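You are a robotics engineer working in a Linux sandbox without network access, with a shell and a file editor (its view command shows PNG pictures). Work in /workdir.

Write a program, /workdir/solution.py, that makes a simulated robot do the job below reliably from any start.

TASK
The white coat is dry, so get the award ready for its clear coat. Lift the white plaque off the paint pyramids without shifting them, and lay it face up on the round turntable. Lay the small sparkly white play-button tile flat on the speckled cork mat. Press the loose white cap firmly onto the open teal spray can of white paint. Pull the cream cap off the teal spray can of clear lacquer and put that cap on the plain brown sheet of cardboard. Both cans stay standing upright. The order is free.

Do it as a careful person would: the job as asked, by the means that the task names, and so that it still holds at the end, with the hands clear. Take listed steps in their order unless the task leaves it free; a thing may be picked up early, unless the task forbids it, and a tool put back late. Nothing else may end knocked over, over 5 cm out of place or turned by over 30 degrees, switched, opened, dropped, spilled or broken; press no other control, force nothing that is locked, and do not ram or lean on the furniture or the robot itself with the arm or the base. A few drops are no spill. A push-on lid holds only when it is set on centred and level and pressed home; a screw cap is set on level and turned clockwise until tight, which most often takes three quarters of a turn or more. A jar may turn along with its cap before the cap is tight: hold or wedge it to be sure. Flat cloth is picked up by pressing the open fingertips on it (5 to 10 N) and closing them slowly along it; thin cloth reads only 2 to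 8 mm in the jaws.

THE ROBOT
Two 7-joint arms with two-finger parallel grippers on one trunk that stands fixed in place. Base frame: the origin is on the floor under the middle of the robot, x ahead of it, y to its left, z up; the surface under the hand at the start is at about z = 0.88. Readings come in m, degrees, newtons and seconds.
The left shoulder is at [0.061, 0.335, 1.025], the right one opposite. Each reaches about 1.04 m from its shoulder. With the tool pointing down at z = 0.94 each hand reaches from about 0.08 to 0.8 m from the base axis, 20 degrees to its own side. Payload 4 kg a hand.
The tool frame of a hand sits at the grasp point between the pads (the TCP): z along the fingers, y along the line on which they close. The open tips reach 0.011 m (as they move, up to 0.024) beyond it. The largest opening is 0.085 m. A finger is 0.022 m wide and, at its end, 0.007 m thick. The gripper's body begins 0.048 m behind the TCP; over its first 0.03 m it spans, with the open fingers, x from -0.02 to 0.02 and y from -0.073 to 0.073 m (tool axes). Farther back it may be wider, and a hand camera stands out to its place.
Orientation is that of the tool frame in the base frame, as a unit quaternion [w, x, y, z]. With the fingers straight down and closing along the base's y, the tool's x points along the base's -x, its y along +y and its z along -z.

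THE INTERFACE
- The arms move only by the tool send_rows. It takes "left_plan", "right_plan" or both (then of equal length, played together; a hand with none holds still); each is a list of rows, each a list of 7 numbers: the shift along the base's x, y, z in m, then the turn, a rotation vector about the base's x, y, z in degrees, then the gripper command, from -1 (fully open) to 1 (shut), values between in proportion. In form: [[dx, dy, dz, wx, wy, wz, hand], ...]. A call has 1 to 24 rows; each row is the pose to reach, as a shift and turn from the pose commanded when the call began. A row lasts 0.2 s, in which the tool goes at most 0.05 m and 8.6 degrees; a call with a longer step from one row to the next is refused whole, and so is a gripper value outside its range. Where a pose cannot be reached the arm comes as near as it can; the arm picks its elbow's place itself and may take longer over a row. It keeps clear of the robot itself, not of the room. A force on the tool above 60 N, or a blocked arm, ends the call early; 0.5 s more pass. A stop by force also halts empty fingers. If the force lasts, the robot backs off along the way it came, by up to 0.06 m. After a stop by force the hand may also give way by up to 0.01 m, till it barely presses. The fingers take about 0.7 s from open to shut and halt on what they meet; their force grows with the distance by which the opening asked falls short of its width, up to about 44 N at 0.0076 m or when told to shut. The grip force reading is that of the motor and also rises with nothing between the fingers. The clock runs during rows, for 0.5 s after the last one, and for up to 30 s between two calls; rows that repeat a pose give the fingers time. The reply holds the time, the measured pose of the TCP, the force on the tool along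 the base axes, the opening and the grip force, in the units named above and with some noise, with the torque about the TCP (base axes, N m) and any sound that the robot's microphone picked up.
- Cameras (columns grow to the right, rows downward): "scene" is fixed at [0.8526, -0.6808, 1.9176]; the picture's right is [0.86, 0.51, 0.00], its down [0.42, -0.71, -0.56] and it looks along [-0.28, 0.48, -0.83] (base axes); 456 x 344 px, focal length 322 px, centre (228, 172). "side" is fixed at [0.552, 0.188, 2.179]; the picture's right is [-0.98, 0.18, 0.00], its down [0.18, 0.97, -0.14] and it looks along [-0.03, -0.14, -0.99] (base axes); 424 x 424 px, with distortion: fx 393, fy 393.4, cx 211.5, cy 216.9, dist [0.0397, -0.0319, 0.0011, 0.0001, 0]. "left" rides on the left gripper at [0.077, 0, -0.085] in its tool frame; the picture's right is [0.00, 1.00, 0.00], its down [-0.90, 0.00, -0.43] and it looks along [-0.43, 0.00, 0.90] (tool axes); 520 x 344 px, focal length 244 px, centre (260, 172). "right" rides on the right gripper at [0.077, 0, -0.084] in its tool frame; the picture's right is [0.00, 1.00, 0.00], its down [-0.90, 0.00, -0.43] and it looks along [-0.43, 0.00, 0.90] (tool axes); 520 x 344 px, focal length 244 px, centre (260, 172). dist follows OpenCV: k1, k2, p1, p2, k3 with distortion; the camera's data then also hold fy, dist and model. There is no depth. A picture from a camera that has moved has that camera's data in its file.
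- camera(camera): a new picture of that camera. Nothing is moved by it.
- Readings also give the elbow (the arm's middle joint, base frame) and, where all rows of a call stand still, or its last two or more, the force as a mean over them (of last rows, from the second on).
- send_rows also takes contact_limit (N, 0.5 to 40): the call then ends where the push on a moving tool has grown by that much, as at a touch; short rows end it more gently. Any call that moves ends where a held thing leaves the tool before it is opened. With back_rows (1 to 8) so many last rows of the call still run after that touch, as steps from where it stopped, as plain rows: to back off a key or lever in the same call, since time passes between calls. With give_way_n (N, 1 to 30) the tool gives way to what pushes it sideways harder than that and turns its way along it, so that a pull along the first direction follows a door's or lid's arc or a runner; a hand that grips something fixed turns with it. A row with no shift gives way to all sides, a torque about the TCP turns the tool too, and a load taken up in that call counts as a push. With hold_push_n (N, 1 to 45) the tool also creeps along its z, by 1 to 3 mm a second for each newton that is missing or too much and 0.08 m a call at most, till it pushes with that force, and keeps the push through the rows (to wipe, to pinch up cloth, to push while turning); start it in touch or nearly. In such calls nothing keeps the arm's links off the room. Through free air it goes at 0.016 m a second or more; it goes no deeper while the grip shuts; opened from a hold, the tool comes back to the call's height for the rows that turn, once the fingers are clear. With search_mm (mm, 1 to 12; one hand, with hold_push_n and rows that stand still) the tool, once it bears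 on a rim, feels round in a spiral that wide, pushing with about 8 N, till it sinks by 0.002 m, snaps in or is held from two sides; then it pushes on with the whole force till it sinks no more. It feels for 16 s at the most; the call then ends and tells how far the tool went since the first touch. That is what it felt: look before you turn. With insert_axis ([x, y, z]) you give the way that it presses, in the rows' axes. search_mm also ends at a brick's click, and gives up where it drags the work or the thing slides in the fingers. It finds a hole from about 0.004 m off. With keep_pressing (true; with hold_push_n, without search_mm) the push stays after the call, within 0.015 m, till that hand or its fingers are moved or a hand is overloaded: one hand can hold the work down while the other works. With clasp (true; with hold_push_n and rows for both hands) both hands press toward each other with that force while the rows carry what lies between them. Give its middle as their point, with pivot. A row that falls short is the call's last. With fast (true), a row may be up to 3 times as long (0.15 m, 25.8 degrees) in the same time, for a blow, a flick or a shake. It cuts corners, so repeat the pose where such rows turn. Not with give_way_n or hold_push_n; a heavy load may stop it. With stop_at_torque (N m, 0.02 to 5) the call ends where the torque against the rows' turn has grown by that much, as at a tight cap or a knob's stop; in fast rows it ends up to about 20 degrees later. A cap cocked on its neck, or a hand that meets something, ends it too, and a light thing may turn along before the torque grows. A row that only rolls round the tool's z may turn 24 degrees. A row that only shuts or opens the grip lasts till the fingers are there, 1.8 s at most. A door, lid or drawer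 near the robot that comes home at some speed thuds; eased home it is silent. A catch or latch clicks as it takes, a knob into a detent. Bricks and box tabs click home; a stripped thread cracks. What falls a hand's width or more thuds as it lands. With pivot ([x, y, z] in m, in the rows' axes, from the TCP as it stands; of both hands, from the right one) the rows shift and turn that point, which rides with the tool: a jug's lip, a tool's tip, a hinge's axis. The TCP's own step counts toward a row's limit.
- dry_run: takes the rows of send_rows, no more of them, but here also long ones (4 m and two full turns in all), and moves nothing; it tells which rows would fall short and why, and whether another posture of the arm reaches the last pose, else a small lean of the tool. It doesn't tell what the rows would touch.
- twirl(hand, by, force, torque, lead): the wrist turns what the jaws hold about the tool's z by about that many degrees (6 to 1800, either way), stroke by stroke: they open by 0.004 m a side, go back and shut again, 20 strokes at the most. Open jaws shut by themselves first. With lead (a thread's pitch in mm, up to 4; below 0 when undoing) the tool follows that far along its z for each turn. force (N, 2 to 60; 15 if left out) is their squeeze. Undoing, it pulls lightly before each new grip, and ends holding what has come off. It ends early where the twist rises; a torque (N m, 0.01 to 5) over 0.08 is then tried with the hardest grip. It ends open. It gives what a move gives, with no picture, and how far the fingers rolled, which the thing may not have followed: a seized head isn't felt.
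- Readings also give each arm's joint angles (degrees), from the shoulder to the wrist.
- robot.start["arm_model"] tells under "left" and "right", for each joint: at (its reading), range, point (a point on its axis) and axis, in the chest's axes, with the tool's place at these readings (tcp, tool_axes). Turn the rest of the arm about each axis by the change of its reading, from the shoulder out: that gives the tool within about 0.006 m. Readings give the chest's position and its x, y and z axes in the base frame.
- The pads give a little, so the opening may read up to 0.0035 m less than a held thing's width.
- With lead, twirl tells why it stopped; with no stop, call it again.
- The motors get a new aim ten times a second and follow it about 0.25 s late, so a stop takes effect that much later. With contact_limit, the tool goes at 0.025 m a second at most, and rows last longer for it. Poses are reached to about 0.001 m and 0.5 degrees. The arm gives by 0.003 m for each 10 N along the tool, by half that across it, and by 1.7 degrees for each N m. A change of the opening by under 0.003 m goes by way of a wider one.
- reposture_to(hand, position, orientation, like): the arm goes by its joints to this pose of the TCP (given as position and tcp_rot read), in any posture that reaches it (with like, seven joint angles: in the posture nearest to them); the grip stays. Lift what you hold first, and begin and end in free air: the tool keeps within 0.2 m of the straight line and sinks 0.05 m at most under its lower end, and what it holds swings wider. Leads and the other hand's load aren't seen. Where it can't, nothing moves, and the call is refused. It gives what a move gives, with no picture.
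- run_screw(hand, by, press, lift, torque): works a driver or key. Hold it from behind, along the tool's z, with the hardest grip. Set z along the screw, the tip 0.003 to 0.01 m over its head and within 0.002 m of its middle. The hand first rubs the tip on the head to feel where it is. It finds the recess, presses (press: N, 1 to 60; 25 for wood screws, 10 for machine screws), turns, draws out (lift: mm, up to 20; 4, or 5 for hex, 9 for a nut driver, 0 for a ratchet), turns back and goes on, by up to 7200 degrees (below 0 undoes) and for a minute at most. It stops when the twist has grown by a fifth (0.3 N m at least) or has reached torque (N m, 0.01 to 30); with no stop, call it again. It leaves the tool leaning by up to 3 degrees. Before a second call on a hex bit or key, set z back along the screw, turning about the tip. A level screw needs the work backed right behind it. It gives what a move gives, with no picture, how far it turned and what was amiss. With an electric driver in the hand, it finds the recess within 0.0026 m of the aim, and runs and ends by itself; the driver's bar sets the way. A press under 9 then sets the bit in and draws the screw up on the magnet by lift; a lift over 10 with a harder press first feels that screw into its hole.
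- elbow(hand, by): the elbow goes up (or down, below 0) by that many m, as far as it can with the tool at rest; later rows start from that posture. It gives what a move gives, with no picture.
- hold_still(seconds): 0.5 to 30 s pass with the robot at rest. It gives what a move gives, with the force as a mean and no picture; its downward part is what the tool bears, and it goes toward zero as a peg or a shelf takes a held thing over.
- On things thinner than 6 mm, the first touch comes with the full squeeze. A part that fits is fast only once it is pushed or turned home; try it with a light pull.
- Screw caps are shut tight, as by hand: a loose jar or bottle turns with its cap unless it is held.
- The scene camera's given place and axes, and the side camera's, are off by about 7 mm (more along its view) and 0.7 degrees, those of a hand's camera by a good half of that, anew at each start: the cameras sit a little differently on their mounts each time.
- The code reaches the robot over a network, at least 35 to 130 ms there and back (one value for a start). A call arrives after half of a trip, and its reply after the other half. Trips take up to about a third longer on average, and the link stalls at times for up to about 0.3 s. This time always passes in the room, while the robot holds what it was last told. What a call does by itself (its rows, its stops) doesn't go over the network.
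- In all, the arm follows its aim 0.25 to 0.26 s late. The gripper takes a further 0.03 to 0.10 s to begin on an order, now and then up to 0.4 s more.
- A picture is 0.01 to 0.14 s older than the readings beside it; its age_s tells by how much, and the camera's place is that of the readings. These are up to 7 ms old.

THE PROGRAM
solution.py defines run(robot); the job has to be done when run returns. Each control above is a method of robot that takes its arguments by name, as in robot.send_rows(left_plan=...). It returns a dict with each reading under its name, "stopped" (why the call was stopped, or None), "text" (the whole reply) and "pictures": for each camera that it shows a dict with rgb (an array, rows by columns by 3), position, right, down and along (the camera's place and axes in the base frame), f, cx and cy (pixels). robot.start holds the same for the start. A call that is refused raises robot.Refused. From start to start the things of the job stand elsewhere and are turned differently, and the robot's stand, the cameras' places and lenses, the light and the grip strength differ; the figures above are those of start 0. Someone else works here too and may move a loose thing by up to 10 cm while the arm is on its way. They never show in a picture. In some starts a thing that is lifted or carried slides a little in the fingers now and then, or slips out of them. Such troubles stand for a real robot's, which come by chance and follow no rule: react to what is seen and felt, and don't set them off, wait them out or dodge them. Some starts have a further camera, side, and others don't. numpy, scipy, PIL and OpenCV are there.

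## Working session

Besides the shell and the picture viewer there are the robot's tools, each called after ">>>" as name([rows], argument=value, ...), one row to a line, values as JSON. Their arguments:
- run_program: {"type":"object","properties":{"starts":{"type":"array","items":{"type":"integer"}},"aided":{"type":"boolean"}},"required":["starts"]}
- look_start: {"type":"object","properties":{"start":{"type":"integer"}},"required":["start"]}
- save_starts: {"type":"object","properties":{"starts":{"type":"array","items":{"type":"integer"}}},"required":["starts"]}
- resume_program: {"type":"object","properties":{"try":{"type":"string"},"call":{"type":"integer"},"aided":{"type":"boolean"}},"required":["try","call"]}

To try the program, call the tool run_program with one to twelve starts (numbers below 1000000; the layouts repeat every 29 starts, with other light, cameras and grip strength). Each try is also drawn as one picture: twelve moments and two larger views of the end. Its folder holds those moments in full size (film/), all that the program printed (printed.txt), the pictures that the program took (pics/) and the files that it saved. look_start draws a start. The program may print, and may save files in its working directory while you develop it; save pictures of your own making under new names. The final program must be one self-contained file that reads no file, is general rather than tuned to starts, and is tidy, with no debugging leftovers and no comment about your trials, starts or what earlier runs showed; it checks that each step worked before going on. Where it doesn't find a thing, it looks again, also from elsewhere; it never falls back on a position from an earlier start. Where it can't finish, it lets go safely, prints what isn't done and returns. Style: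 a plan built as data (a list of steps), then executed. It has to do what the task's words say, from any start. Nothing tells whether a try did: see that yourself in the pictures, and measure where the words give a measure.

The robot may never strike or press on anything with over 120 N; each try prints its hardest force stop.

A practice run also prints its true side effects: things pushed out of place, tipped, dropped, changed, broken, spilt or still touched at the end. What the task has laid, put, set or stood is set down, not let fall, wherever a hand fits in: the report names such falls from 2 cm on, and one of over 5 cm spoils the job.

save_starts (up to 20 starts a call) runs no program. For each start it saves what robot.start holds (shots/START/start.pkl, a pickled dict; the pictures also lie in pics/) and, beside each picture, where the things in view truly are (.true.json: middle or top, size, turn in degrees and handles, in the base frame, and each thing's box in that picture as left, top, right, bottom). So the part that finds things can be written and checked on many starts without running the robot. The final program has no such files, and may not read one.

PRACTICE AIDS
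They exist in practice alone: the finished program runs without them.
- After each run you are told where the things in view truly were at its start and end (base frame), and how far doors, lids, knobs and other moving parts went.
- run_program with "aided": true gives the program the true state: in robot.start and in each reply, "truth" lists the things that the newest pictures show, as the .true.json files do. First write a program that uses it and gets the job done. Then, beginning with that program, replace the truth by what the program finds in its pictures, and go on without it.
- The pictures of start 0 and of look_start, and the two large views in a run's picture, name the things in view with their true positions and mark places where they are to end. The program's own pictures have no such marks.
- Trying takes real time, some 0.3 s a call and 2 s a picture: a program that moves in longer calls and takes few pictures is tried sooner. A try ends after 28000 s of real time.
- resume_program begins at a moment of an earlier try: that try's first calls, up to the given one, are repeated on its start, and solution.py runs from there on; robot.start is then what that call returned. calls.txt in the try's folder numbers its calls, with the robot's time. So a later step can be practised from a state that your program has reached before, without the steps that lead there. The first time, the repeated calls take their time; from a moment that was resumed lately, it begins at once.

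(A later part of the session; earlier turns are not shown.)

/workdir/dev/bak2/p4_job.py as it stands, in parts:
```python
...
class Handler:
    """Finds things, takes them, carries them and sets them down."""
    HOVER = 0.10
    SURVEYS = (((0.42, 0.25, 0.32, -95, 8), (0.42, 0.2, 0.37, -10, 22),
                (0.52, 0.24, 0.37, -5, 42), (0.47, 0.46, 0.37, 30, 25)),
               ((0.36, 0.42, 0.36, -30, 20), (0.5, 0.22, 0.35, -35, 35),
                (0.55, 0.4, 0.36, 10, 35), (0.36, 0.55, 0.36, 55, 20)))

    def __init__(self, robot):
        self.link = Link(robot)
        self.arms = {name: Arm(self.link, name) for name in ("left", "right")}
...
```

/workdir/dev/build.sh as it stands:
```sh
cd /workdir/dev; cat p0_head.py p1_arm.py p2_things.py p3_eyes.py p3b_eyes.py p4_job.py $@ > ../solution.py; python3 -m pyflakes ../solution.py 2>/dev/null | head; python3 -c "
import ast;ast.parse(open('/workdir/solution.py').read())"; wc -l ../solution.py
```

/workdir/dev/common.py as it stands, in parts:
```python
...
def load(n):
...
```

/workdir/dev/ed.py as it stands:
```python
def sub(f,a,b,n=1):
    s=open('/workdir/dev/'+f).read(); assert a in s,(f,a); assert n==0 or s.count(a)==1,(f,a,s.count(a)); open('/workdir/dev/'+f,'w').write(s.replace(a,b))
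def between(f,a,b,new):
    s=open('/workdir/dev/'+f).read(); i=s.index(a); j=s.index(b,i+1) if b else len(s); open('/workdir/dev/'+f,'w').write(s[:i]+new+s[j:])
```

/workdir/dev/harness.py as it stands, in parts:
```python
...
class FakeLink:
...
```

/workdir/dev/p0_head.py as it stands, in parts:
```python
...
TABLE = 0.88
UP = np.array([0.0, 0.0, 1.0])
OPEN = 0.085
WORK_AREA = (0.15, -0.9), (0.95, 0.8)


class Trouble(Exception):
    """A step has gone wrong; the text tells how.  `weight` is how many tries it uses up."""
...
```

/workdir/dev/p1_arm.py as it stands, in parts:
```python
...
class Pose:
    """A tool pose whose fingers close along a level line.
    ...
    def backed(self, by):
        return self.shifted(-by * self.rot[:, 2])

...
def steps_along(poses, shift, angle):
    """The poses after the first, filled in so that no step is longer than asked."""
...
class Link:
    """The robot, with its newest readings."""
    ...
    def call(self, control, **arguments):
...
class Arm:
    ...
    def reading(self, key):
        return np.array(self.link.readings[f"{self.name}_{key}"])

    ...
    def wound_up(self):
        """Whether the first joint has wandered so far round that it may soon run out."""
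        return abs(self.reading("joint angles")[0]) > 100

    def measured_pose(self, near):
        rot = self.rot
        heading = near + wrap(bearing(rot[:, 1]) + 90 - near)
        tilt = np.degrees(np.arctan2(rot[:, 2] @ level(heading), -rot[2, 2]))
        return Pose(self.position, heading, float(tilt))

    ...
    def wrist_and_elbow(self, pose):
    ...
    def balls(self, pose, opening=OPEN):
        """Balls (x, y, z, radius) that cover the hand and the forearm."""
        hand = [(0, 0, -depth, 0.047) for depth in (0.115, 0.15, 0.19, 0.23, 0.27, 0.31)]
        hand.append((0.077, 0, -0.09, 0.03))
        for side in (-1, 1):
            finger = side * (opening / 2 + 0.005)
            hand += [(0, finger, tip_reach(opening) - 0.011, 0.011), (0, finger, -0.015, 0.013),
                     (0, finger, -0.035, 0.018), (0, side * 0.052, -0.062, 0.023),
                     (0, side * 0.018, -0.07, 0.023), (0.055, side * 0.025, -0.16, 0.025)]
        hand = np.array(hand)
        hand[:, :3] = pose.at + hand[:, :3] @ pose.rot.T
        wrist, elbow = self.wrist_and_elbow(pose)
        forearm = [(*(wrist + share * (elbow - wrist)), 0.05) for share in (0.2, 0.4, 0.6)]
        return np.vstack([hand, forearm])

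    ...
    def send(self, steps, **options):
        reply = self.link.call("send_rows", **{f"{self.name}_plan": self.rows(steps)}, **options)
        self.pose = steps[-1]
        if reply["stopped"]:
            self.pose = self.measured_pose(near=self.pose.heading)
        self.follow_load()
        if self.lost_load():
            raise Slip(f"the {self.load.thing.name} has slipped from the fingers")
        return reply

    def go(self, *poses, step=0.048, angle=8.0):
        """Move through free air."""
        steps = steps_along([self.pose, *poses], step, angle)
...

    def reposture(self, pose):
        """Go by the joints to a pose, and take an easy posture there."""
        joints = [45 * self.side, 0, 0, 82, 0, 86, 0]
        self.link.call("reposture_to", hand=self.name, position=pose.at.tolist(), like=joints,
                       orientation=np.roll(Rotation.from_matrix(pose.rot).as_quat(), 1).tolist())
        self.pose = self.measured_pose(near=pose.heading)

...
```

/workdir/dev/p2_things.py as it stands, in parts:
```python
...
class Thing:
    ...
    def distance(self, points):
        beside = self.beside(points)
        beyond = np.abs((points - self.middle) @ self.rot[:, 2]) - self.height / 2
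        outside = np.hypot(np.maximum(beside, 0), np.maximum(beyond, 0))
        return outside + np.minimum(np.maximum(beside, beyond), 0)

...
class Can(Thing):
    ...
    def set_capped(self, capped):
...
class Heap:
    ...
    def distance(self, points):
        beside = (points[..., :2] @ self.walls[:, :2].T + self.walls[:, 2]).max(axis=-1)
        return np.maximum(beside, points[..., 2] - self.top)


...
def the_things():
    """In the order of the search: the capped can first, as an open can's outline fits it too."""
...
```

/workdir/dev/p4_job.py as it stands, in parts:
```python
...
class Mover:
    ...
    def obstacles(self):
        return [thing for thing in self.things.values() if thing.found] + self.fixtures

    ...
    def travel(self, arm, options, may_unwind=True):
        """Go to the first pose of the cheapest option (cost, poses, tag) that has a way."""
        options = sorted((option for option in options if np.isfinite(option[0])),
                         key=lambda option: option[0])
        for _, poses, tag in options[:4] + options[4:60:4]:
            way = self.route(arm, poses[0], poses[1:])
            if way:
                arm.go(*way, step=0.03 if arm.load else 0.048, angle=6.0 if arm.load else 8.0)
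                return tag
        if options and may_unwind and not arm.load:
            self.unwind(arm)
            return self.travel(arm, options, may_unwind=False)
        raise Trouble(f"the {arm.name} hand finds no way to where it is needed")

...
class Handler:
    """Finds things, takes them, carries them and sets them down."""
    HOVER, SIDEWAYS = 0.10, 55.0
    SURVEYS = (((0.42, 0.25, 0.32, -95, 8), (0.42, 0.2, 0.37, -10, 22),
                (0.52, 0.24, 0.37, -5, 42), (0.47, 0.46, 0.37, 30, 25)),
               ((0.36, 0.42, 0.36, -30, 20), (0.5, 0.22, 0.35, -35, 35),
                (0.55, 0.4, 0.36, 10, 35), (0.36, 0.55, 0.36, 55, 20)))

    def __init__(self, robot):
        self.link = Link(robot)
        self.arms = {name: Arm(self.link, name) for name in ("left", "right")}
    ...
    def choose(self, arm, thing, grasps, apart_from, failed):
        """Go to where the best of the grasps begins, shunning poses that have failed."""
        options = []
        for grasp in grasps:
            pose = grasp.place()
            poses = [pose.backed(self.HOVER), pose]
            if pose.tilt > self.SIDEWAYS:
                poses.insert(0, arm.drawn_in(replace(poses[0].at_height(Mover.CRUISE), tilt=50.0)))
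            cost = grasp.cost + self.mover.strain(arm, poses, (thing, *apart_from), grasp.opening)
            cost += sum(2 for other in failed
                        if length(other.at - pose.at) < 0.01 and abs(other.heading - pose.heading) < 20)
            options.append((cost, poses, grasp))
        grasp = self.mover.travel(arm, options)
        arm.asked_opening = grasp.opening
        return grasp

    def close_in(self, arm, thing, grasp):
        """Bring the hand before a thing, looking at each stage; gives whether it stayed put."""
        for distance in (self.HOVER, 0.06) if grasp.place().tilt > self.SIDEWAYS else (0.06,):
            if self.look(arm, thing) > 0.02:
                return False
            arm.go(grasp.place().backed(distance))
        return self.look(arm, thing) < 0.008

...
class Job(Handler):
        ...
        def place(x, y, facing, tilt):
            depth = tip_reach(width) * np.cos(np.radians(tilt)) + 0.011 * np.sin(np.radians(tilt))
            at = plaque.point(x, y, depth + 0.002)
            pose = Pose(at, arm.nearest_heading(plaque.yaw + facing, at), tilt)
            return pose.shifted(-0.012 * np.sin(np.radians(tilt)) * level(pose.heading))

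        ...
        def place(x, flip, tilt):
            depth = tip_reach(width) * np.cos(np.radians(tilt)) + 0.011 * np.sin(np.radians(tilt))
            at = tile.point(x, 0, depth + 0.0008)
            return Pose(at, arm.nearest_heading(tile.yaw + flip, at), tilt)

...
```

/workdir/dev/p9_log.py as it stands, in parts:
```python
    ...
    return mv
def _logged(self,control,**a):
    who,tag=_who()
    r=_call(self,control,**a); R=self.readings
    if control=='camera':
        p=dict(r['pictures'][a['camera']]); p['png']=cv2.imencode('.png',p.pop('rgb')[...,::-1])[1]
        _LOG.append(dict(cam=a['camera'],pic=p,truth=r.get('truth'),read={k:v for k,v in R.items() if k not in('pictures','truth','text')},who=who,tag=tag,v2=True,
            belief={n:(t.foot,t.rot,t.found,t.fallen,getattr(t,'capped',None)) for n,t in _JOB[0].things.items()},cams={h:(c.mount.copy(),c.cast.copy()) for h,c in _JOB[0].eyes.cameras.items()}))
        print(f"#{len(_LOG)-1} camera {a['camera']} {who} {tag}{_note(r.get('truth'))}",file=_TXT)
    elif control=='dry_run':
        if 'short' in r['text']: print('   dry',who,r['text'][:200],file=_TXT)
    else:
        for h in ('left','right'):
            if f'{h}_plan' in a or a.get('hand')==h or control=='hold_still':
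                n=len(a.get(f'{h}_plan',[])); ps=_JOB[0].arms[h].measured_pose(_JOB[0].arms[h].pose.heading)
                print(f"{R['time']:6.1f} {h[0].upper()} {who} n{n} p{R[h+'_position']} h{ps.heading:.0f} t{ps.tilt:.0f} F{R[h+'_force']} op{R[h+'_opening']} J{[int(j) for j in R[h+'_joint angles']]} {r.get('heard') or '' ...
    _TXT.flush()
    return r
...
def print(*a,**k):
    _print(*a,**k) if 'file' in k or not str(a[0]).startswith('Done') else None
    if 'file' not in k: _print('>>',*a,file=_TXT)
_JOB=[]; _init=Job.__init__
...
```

```bash
cd /workdir/dev; sed -n 150,185p ../runs/017_start86/trace.txt | cut -c1-220; cat > t15.py <<'E'
exec(open('harness.py').read())
import sys
L=pickle.load(open(f'/workdir/runs/{sys.argv[1]}/log.pkl','rb'))
for i in eval(sys.argv[2]):
    e=L[i]; TH=the_things()
    for n,(f,ro,found,fallen,capped) in e['belief'].items():
        t=TH[n]; t.foot,t.rot,t.found=f,ro,found
        if capped is not None: t.set_capped(capped)
    arm=Arm(FakeLink(e['read']),e['cam']); w,ide=arm.wrist_and_elbow(arm.pose); el=arm.reading('elbow')
    print(i,arm.pose,'wrist',w.round(3),'el',el,'ideal',ide.round(3))
    for n in('white can','lacquer can'):
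        t=TH[n]; print(n,t.foot.round(3),t.top)
        for nm,E in(('real',el),('ideal',ide)):
            P=np.array([w+s*(E-w) for s in np.linspace(0,1,11)]); print('  ',nm,t.distance(P).round(3))
E
python3 t15.py 017_start86 "[39,40]"; python3 t15.py 016_start66 "[38]"
```

```text
 189.4 L go<travel<choose<approach<take<pull_cap_off n3 p[0.552, -0.3812, 1.1405] h-72 t50 F[-0.6, 0.6, 0.9] op0.0849 J[42, 55, -34, 24, 15, 55, 18]  
#38 camera left picture<look<look<close_in<approach<take lacquer can
   = look OK [0.64] need 0.32 moved 2.4 lacquer can mid [0.5914, -0.4957, 0.983] yaw -0 lean 0.0 err 0.4,-0.7,13.0 truetilt 0
 192.2 L go<close_in<approach<take<pull_cap_off n4 p[0.5603, -0.4009, 0.9906] h-72 t77 F[-0.2, -1.3, -0.4] op0.0849 J[25, 68, -52, 69, 21, -12, 30]  
#39 camera left picture<look<look<close_in<approach<take lacquer can
   = look OK [0.68] need 0.32 moved 1.9 lacquer can mid [0.5912, -0.4975, 0.983] yaw -0 lean 0.0 err 0.2,-2.5,13.0 truetilt 0
 193.5 L go<close_in<approach<take<pull_cap_off n1 p[0.5727, -0.4434, 0.9841] h-72 t77 F[0.6, 0.2, 0.2] op0.0849 J[30, 73, -53, 57, 23, -7, 30]  
#40 camera left picture<look<look<close_in<approach<take lacquer can
   = look OK [0.66] need 0.32 moved 0.8 lacquer can mid [0.591, -0.4968, 0.983] yaw -0 lean 0.0 err 0.0,-1.8,13.0 truetilt 0
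 194.9 L go<take<pull_cap_off n1 p[0.5774, -0.4556, 0.9991] h-72 t78 F[0.2, 0.4, 0.3] op0.0849 J[31, 74, -54, 53, 24, -5, 30]  
>> Trouble: the left hand did not get where it was sent.
 200.8 L go<travel<park<make_room n20 p[0.4038, 0.2089, 1.1912] h-3 t40 F[0.4, -1.0, -0.5] op0.0849 J[71, -20, 20, 108, 38, 66, -55]  
 203.8 L go<travel<park<make_room n11 p[0.3, 0.6023, 1.2083] h45 t15 F[0.0, 0.1, 0.2] op0.0849 J[62, -34, 56, 83, 40, 102, -39]  
 209.6 L go<travel<choose<approach<take<pull_cap_off n20 p[0.5185, -0.3038, 1.2107] h-67 t48 F[0.2, 0.2, -0.7] op0.0849 J[54, 36, 15, 45, -29, 55, 27]  
 211.1 L go<travel<choose<approach<take<pull_cap_off n3 p[0.5457, -0.386, 1.1338] h-72 t50 F[-0.5, 0.4, 0.2] op0.0849 J[53, 51, 13, 30, -35, 53, 32]  
#41 camera left picture<look<look<close_in<approach<take lacquer can
   = look OK [0.65] need 0.32 moved 0.9 lacquer can mid [0.5912, -0.4958, 0.983] yaw -0 lean 0.0 err 0.2,-0.8,13.0 truetilt 0
 214.6 L go<close_in<approach<take<pull_cap_off n4 p[0.5636, -0.3991, 1.007] h-72 t79 F[-0.3, 0.2, -1.3] op0.0849 J[19, 79, -75, 69, -24, -14, 98]  stopped in row 4 (left hand): the arm was blocked (forearm on something 
>> Trouble: the left hand was stopped: stopped in row 4 (left hand): the arm was blocked (forearm on something outside); the commanded pose is now the measured one.
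 220.5 L go<travel<park<make_room n20 p[0.3773, 0.2815, 1.2051] h7 t35 F[-1.0, 1.5, 0.6] op0.0849 J[148, 28, 158, 104, -12, 66, 4]  
 222.6 L go<travel<park<make_room n7 p[0.2966, 0.5998, 1.2108] h44 t15 F[0.2, 0.5, -0.1] op0.0849 J[91, 5, 150, 82, -6, 87, 15]  
 227.8 L go<travel<choose<approach<take<pull_cap_off n20 p[0.5161, -0.3097, 1.2055] h-67 t48 F[-0.2, 0.0, 0.2] op0.0849 J[72, 45, 71, 45, -75, 71, 40]  
 229.9 L go<travel<choose<approach<take<pull_cap_off n3 p[0.5511, -0.3858, 1.1305] h-73 t50 F[-0.4, 0.6, 0.8] op0.0849 J[62, 57, 64, 30, -83, 66, 41]  
#42 camera left picture<look<look<close_in<approach<take lacquer can
   = look OK [0.65] need 0.32 moved 0.1 lacquer can mid [0.5911, -0.4959, 0.983] yaw -0 lean 0.0 err 0.1,-0.9,13.0 truetilt 0
 232.8 L go<close_in<approach<take<pull_cap_off n4 p[0.5592, -0.4007, 0.984] h-72 t78 F[-0.4, 0.3, 0.2] op0.0849 J[70, 66, 49, 72, -144, 54, 114]  
#43 camera left picture<look<look<close_in<approach<take lacquer can
   = look OK [0.68] need 0.32 moved 1.1 lacquer can mid [0.5913, -0.497, 0.983] yaw -0 lean 0.0 err 0.3,-2.0,13.0 truetilt 0
 234.3 L go<close_in<approach<take<pull_cap_off n1 p[0.5711, -0.44, 0.975] h-73 t78 F[0.3, -1.0, 0.4] op0.0849 J[68, 69, 48, 61, -143, 48, 110]  
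#44 camera left picture<look<look<close_in<approach<take lacquer can
   = look OK [0.68] need 0.32 moved 1.2 lacquer can mid [0.5906, -0.496, 0.983] yaw -0 lean 0.0 err -0.4,-1.0,13.0 truetilt 0
 235.6 L go<take<pull_cap_off n1 p[0.5737, -0.4531, 0.973] h-72 t78 F[0.8, -0.1, -0.3] op0.0849 J[67, 71, 47, 57, -142, 45, 109]  
 238.0 L feel<take<pull_cap_off n9 p[0.588, -0.4974, 0.965] h-73 t78 F[-0.1, 0.4, -0.3] op0.0849 J[63, 76, 47, 40, -137, 37, 99]  
 238.8 L go<trim<take<pull_cap_off n1 p[0.588, -0.4976, 0.9654] h-73 t78 F[0.4, 0.1, -0.4] op0.0849 J[63, 76, 47, 40, -137, 36, 99]  
 239.5 L go<trim<take<pull_cap_off n1 p[0.5899, -0.4962, 0.9689] h-73 t78 F[0.2, 0.0, 0.6] op0.0849 J[63, 76, 47, 40, -136, 37, 99]  
 240.7 L set_opening<take<pull_cap_off n2 p[0.5899, -0.4962, 0.9689] h-73 t78 F[-0.2, 0.2, -0.8] op0.0699 J[63, 76, 47, 40, -136, 37, 99]  
39 Pose(at=array([ 0.5603, -0.4009,  0.9906]), heading=-72.06530308529477, tilt=77.22360121341255) wrist [ 0.467 -0.114  1.059] el [0.4174 0.1713 1.1829] ideal [0.3   0.071 1.25 ]
white can [0.448 0.127 0.88 ] 1.0860000006462098
   real [0.209 0.18  0.151 0.123 0.097 0.075 0.061 0.061 0.072 0.085 0.099]
   ideal [0.209 0.19  0.172 0.158 0.149 0.146 0.149 0.157 0.171 0.187 0.207]
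lacquer can [ 0.591 -0.496  0.88 ] 1.0859999999999999
   real [0.369 0.397 0.426 0.455 0.484 0.513 0.543 0.573 0.603 0.633 0.663]
   ideal [0.369 0.391 0.415 0.439 0.464 0.49  0.516 0.543 0.571 0.598 0.626]
40 Pose(at=array([ 0.5727, -0.4434,  0.9841]), heading=-72.14811339765083, tilt=77.31163989349022) wrist [ 0.48  -0.156  1.052] el [0.4106 0.1332 1.1512] ideal [0.305 0.049 1.214]
white can [0.448 0.127 0.88 ] 1.0860000006462098
   real [0.252 0.223 0.193 0.164 0.135 0.107 0.082 0.061 0.052 0.056 0.065]
   ideal [0.252 0.23  0.21  0.191 0.175 0.163 0.157 0.156 0.16  0.169 0.183]
lacquer can [ 0.591 -0.498  0.88 ] 1.0859999999999999
   real [0.326 0.356 0.385 0.415 0.445 0.475 0.505 0.535 0.565 0.596 0.626]
   ideal [0.326 0.351 0.376 0.402 0.429 0.456 0.483 0.512 0.54  0.569 0.598]
38 Pose(at=array([ 0.6801, -0.315 ,  0.9913]), heading=-63.530375004762874, tilt=77.27070748046272) wrist [ 0.546 -0.045  1.059] el [0.4404 0.2273 1.1727] ideal [0.344 0.113 1.243]
white can [0.566 0.201 0.88 ] 1.086000000128573
   real [0.213 0.187 0.162 0.139 0.119 0.103 0.094 0.092 0.099 0.111 0.129]
   ideal [0.213 0.2   0.19  0.183 0.181 0.185 0.192 0.204 0.22  0.238 0.258]
lacquer can [ 0.725 -0.403  0.882] 1.0878697217830386
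   real [0.366 0.395 0.424 0.453 0.482 0.512 0.542 0.571 0.602 0.632 0.662]
   ideal [0.366 0.389 0.412 0.437 0.462 0.488 0.515 0.542 0.569 0.597 0.625]
```

```bash
cd /workdir/dev; cat p2_things.py | head -130; ls ../runs/017_start86 ../runs/017_start86/film
```

```text
# ---------------------------------------------------------------- the things

def ring(z, a, b=None, squareness=2.0, face=90.0, middle=0.0, hole=False):
    """Points along a level edge, |x/a|^s + |y/b|^s = 1, in a thing's own axes.

    A row holds a point, its tangent and the normals of the two faces that meet
    there: the upright wall, and a face whose normal rises by `face` degrees.
    """
    angle = np.linspace(0, 2 * np.pi, 721)
    unit = np.column_stack([np.cos(angle), np.sin(angle)])
    line = unit * (a, b or a) / np.linalg.norm(unit, squareness, axis=1, keepdims=True)
    way = np.append(0, np.cumsum(np.linalg.norm(np.diff(line, axis=0), axis=1)))
    count = int(np.clip(way[-1] / 0.005, 24, 100))
    picks = np.searchsorted(way, (np.arange(count) + 0.5) * way[-1] / count)
    tangents = np.pad(line[picks + 1] - line[picks - 1], ((0, 0), (0, 1)))
    tangents /= np.linalg.norm(tangents, axis=1, keepdims=True)
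    walls = np.cross(tangents, UP) * (-1 if hole else 1)
    faces = np.cos(np.radians(face)) * walls + np.sin(np.radians(face)) * UP
    points = np.column_stack([line[picks] + (middle, 0), np.full(count, z)])
    return np.stack([points, tangents, walls, faces], axis=1)


@dataclass(eq=False)
class Thing:
    """A box of half sizes `half` or a cylinder of `radius`, with the edges that it shows."""
    name: str
    half: tuple
    radius: float
    height: float
    rings: tuple = ()
    patches: tuple = ()
    foot: np.ndarray = field(default_factory=lambda: UP * TABLE)
    rot: np.ndarray = field(default_factory=lambda: np.eye(3))
    found: bool = False
    fallen: bool = False

    @property
    def yaw(self):
        return bearing(self.rot[:, 0])

    @property
    def lean(self):
        return float(np.degrees(np.arccos(np.clip(self.rot[2, 2], -1, 1))))

    @property
    def middle(self):
        return self.point(z=self.height / 2)

    @property
    def size(self):
        """The radius of the ball that holds it."""
        return float(np.hypot(length(self.half) + self.radius, self.height / 2))

    @property
    def bottom(self):
        rises = np.abs(self.rot[2])
        return self.middle[2] - rises @ (*self.half, self.height / 2) - self.radius * length(rises[:2])

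    @property
    def top(self):
        return 2 * self.middle[2] - self.bottom

    def point(self, x=0.0, y=0.0, z=0.0):
        return self.foot + self.rot @ [x, y, z]

    def moved(self, step):
        """A copy, shifted by step[:3] and turned about its middle by step[3:]."""
        rot = turn(step[3:]) @ self.rot
        return replace(self, rot=rot, foot=self.middle + step[:3] - rot[:, 2] * self.height / 2)

    def place_like(self, other):
        self.foot, self.rot = other.foot, other.rot

    def beside(self, points):
        """How far points lie outside its walls; below 0 inside."""
        out = np.abs((points - self.foot) @ self.rot[:, :2]) - self.half
        return np.linalg.norm(np.maximum(out, 0), axis=-1) + np.minimum(out.max(axis=-1), 0) - self.radius

    def distance(self, points):
        beside = self.beside(points)
        beyond = np.abs((points - self.middle) @ self.rot[:, 2]) - self.height / 2
        outside = np.hypot(np.maximum(beside, 0), np.maximum(beyond, 0))
        return outside + np.minimum(np.maximum(beside, beyond), 0)

    def rim_points(self):
        return self.foot + np.concatenate(self.rings)[::2, 0] @ self.rot.T

    def outline(self, eye):
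        """The points and tangents of the edges that face an eye."""
        eye = (eye - self.foot) @ self.rot
        edges = np.concatenate(self.rings)
        toward = eye - edges[:, 0]
        toward /= np.linalg.norm(toward, axis=1, keepdims=True)
        edges = edges[np.einsum("nfk,nk->nf", edges[:, 2:], toward).max(axis=1) > 0.08, :2]
        if self.radius and length(eye[:2]) > 1.25 * self.radius:
            aside = np.degrees(np.arccos(self.radius / length(eye[:2])))
            flanks = [(self.radius * level(bearing(eye) + side * aside) + UP * z, UP)
                      for side in (-1, 1) for z in np.arange(0.004, min(self.height, CAN_RIM) - 0.006, 0.005)]
            edges = np.concatenate([edges, flanks])
        return self.foot + edges[:, 0] @ self.rot.T, edges[:, 1] @ self.rot.T


CAN_RIM = 0.156
CAN_OF = {"white cap": "white can", "cream cap": "lacquer can"}
PYRAMID_HEIGHT = 0.047
WINDOW_MIDDLE, WINDOW_HALF = 0.029, (0.0275, 0.04)

# Colours, as logarithms: red over blue, their mean over green, brightness and speckle.
WHITE, CREAM = (0.01, -0.01, 5.2, -5.05), (0.16, -0.06, 5.15, -5.05)
TEAL, SPARKLY = (-0.07, -0.03, 4.3, -4.1), (-0.03, -0.01, 5.3, -3.7)
CORK, BROWN, WOOD = (0.5, -0.065, 4.9, -4.2), (0.35, 0.0, 4.5, -4.6), (0.27, -0.05, 5.1, -4.7)
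SHADE = np.array([0.05, 0.0, -0.35, 0.25])
COLOUR_SPREAD = (0.15, 0.04, 0.7, 0.9)


def top_patch(colour, z, a, b, middle=0.0):
    """Spots on a level face, each with its normal, and their colour."""
    steps = np.linspace(-1, 1, 5)
    return np.array([((middle + a * x, b * y, z), UP) for x, y in product(steps, steps)]), colour


def wall_patch(colour, radius, *heights):
    return np.array([(radius * level(angle) + UP * z, level(angle))
                     for angle, z in product(range(0, 360, 20), heights)]), colour


def slab(name, a, b, height, patch, squareness=60.0, more=()):
    return Thing(name, (a, b), 0.0, height, [ring(height, a, b, squareness), *more], [patch])
../runs/017_start86:
calls.txt
film
film.png
log.pkl
pics
printed.txt
solution.py
trace.txt

../runs/017_start86/film:
00_0s.png
01_18s.png
02_60s.png
03_84s.png
04_105s.png
05_126s.png
06_149s.png
07_175s.png
08_215s.png
09_269s.png
10_317s.png
11_354s.png
```

```bash
cd /workdir/dev; tail -5 ../runs/018_start19/calls.txt | cut -c1-150; cat > x3.py <<'E'

def run(robot):
    link=Link(robot); L=Arm(link,'left'); R=Arm(link,'right'); L.partner=R; R.partner=L
    A=R
    def show(s):
        ide=A.wrist_and_elbow(A.pose)[1]; el=A.reading('elbow')
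        print(s,f"t{link.readings['time']:.1f} p{A.position} el {el} ideal {ide.round(3)} J{A.reading('joint angles').round().astype(int).tolist()}",link.readings['stopped'] or '')
    show('start')
    rest=Pose(np.array([0.3,0.6*A.side,TABLE+0.33]),45.0*A.side,15.0)
    try:
        A.reposture(rest); show('reposture'); print(link.readings['text'][:300])
    except Trouble as t: print(t)
    if A.reading('joint angles')[5]<0:
        high=Pose(np.array([0.55,0.75*A.side,TABLE+0.4]),40.0*A.side,75.0)
        A.go(high); show('high')
        try:
            A.reposture(high); show('reposture high')
        except Trouble as t: print(t)
        A.go(rest); show('rest')
E
cat p0_head.py p1_arm.py p2_things.py x3.py > ../solution.py
```

```text
151 236.5 s send_rows
152 237.4 s elbow
153 239.5 s send_rows
154 241.0 s elbow
155 241.9 s elbow
```

>>> resume_program(try="018_start19", call=155, aided=true)

```text
start 19: the program ran to its end; ended at 254 s after 1 calls; force stops 0; side effects: none; picture: runs/020_start19/film.png
truly, at the start (base frame, m): painted plaque middle [0.539, -0.023, 0.936], turned -90.0 degrees; turntable top [0.41, -0.25, 0.909], turned -90.0 degrees; opal play button middle [0.34, 0.091, 0.883], turned 51.0 degrees; cork mat top [0.396, 0.403, 0.885], turned 94.0 degrees; white paint spray can middle [0.68, 0.203, 0.97], turned -172.0 degrees; lacquer spray can middle [0.604, -0.55, 0.97], turned -127.0 degrees; cardboard scrap middle [0.395, -0.631, 0.881], turned 166.0 degrees; spray can cap middle [0.39, 0.2, 0.905], turned -90.0 degrees; paint pyramid middle [0.476, 0.02, 0.903], turned -91.0 degrees; white paint nozzle middle [0.68, 0.203, 1.072], slid to -0.0 (shut 0.0, open 0.003); turntable plate middle [0.41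, -0.25, 0.902], turned to 0.0 degrees (shut 0.0, open 360.0); paint pyramid middle [0.493, -0.085, 0.903], turned -79.0 degrees; paint pyramid middle [0.598, 0.03, 0.903], turned -52.0 degrees; cork mat middle [0.396, 0.403, 0.882], turned 95.0 degrees; paint pyramid middle [0.617, -0.084, 0.903], turned -82.0 degrees; used tape loop middle [0.571, -0.283, 0.888], turned -95.0 degrees
truly, at the end (base frame, m): painted plaque middle [0.41, -0.251, 0.918], turned -135.0 degrees; turntable top [0.41, -0.25, 0.909], turned -90.0 degrees; opal play button middle [0.394, 0.403, 0.888], turned -138.0 degrees; cork mat top [0.396, 0.403, 0.885], turned 94.0 degrees; white paint spray can middle [0.68, 0.203, 0.97], turned -172.0 degrees; lacquer spray can middle [0.604, -0.55, 0.97], turned -127.0 degrees; cardboard scrap middle [0.395, -0.631, 0.881], turned 166.0 degrees; spray can cap middle [0.604, -0.55, 1.061], turned -127.0 degrees; cork mat middle [0.396, 0.403, 0.882], turned 95.0 degrees; mixing cup middle [0.575, 0.565, 0.908], turned -90.0 degrees
truly, parts that move: white paint nozzle slides from 0 (shut) to 3 (open) mm: -0 at the start, -0 to -0 on the way, -0 at the end; turntable plate turns from 0 (shut) to 360 (open) degrees: 0 at the start, 0 to 0.1 on the way, 0.1 at the end
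start t241.9 p[ 0.3041 -0.5975  1.2102] el [-0.0046 -0.3634  1.4389] ideal [ 0.04  -0.312  1.445] J[21, -11, 56, 83, -169, -88, 172] 
reposture t254.4 p[ 0.3004 -0.5996  1.2101] el [ 0.0342 -0.3141  1.4433] ideal [ 0.04  -0.311  1.445] J[-40, -4, 8, 82, -1, 87, 4] 
time: 254.4
left_position: [0.2997, 0.6002, 1.2098]
left_tcp_rot: [-0.049, 0.916, 0.377, 0.125]
left_force: [-0.7, 1.0, -0.8]
left_wrist_torque: [-0.04, 0.03, 0.0]
left_opening: 0.0851
left_grasp_force: 0.0
left_joint angles: [-1.6, -6.9, 41.3, 83.2, 4.8, 86.5, -1.2]
left_elbow: [0.0127, 0.3347, 1.4
```

```bash
cd /workdir/runs; cat 0*/trace.txt | grep -o "stopped in row.*" | sed -e 's/[0-9.]\+/N/g' | cut -c1-110 | sort | uniq -c | sort -rn | head; cat 0*/trace.txt | grep "^>> Trouble" | sed -e 's/[0-9.]\+/N/g' | cut -c1-130 | sort | uniq -c | sort -rn | head -40
```

```text
     99 stopped in row N (right hand): the force on the tool changed by as much as was asked; the commanded 
     67 stopped in row N (left hand): the force on the tool changed by as much as was asked; the commanded p
     47 stopped in row N (left hand): the force on the tool changed by as much as was asked; the commanded 
     22 stopped in row N (right hand): the force on the tool changed by as much as was asked; the commanded pose now l
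     21 stopped in row N (left hand): the force on the tool changed by as much as was asked; the commanded pose now li
     11 stopped in row N (right hand): the force on the tool changed by as much as was asked; the commanded
      9 stopped in row N (left hand): the held thing left the tool; the commanded pose is now the measured o
      9 stopped in row N (left hand): the held thing left the tool; the commanded pose is now the measured 
      4 stopped in row N (left hand): the held thing left the tool; the commanded pose is now the measured one
      3 stopped in row N (right hand): the held thing left the tool; the commanded pose is now the measured one
     47 >> Trouble: the left hand finds no way to where it is neededN
     19 >> Trouble: the right hand finds no way to where it is neededN
     12 >> Trouble: the lacquer can is not to be foundN
     11 >> Trouble: the tile has slipped from the fingersN
      6 >> Trouble: the lacquer can is never quite where it was seenN
      5 >> Trouble: the white cap has slipped from the fingersN
      5 >> Trouble: the cream cap is not to be foundN
      4 >> Trouble: the left hand did not get where it was sentN
      4 >> Trouble: the cap cannot be brought to the white canN
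      2 >> Trouble: the white cap does not snap onN
      2 >> Trouble: the mat is not to be foundN
      2 >> Trouble: the left hand gets no hold of the white capN
      2 >> Trouble: the cream cap has slipped from the fingersN
      1 >> Trouble: the right hand was stopped: stopped in row N (right hand): the arm was blocked (forearm on something outside); the com
      1 >> Trouble: the right hand gets no hold of the cream capN
      1 >> Trouble: the plaque has slid far in the fingersN
      1 >> Trouble: the left hand was stopped: stopped in row N (left hand): the held thing left the tool; the commanded pose is now the m
      1 >> Trouble: the left hand was stopped: stopped in row N (left hand): the arm was blocked (forearm on something outside); the comma
      1 >> Trouble: the lacquer can has slid far in the fingersN
      1 >> Trouble: the cream cap is still on its canN
      1 >> Trouble: the cream cap has slid far in the fingersN
```

```bash
cd /workdir/dev; mkdir -p bak4; cp p*.py bak4/; cat > e9.py <<'E'
from ed import *
sub('p1_arm.py','''        """Whether the first joint has wandered so far round that it may soon run out."""
        return abs(self.reading("joint angles")[0]) > 100
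''','''        """Whether the shoulder has wandered far round, or the wrist has flipped over."""
        joints = self.reading("joint angles")
        return abs(joints[0]) > 100 or (joints[5] < 0 and self.pose.tilt < SIDEWAYS)

    @property
    def sag(self):
        """How far the elbow lies below its highest place."""
        return float(self.wrist_and_elbow(self.pose)[1][2] - self.reading("elbow")[2])
''')
sub('p0_head.py','''OPEN = 0.085
''','''OPEN = 0.085
SIDEWAYS = 55.0
''')
sub('p1_arm.py','''        forearm = [(*(wrist + share * (elbow - wrist)), 0.05) for share in (0.2, 0.4, 0.6)]
''','''        forearm = [(*(wrist + share * (elbow - wrist)), 0.053) for share in np.linspace(0.2, 1, 5)]
''')
sub('p1_arm.py','''has slipped from the fingers")
        return reply
''','''has slipped from the fingers")
        if "blocked" in str(reply["stopped"]):
            raise Trouble(f"the {self.name} arm is blocked")
        return reply
''')
sub('p1_arm.py','''    def reposture(self, pose):
        """Go by the joints to a pose, and take an easy posture there."""
        joints = [45 * self.side, 0, 0, 82, 0, 86, 0]
''','''    def raise_elbow(self):
        """Bring the elbow back up if it has swung aside and down."""
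        for _ in range(3):
            sag = self.sag
            if sag > 0.015:
                self.link.call("elbow", hand=self.name, by=sag + 0.02)
            if self.sag > sag - 0.01:
                break

    def go_with_elbow_up(self, pose):
        for step in steps_along([self.pose, pose], 0.045, 8.0):
            self.go(step)
            self.raise_elbow()

    def reposture(self, pose):
        """Go by the joints to a pose, and take an easy posture there."""
        joints = [-45, 0, 0, 82, 0, 86, 0]
''')
sub('p4_job.py','''angle=6.0 if arm.load else 8.0)
                return tag
''','''angle=6.0 if arm.load else 8.0)
                arm.raise_elbow()
                return tag
''')
sub('p4_job.py','HOVER, SIDEWAYS = 0.10, 55.0','HOVER = 0.10')
sub('p4_job.py','if pose.tilt > self.SIDEWAYS','if pose.tilt > SIDEWAYS')
sub('p4_job.py','.tilt > self.SIDEWAYS else','.tilt > SIDEWAYS else')
sub('p4_job.py','arm.go(grasp.place().backed(distance))','arm.go_with_elbow_up(grasp.place().backed(distance))')
# logging of the elbow
sub('p9_log.py',''' J{[int(j) for j in R[h+'_joint angles']]} ''',''' J{[int(j) for j in R[h+'_joint angles']]} E{_elbow(h)} ''')
sub('p9_log.py','''def _logged(''','''def _elbow(h):
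    arm=_JOB[0].arms[h]; w,ide=arm.wrist_and_elbow(arm.measured_pose(arm.pose.heading)); el=arm.reading('elbow')
    P=np.array([end+s*(el-end) for end in(w,arm.shoulder) for s in np.linspace(0.1,1,10)])
    gap=min([t.distance(P).min() for t in _JOB[0].mover.obstacles()]+[P[:,2].min()-TABLE])-0.052
    return 'sag%.2f,gap%.3f'%(ide[2]-el[2],gap)
def _logged(''')
E
python3 e9.py; sh build.sh p9_log.py; grep -n SIDEWAYS ../solution.py
```

```text
1857 ../solution.py
23:SIDEWAYS = 55.0
185:        return abs(joints[0]) > 100 or (joints[5] < 0 and self.pose.tilt < SIDEWAYS)
1275:            if pose.tilt > SIDEWAYS:
1287:        for distance in (self.HOVER, 0.06) if grasp.place().tilt > SIDEWAYS else (0.06,):
```

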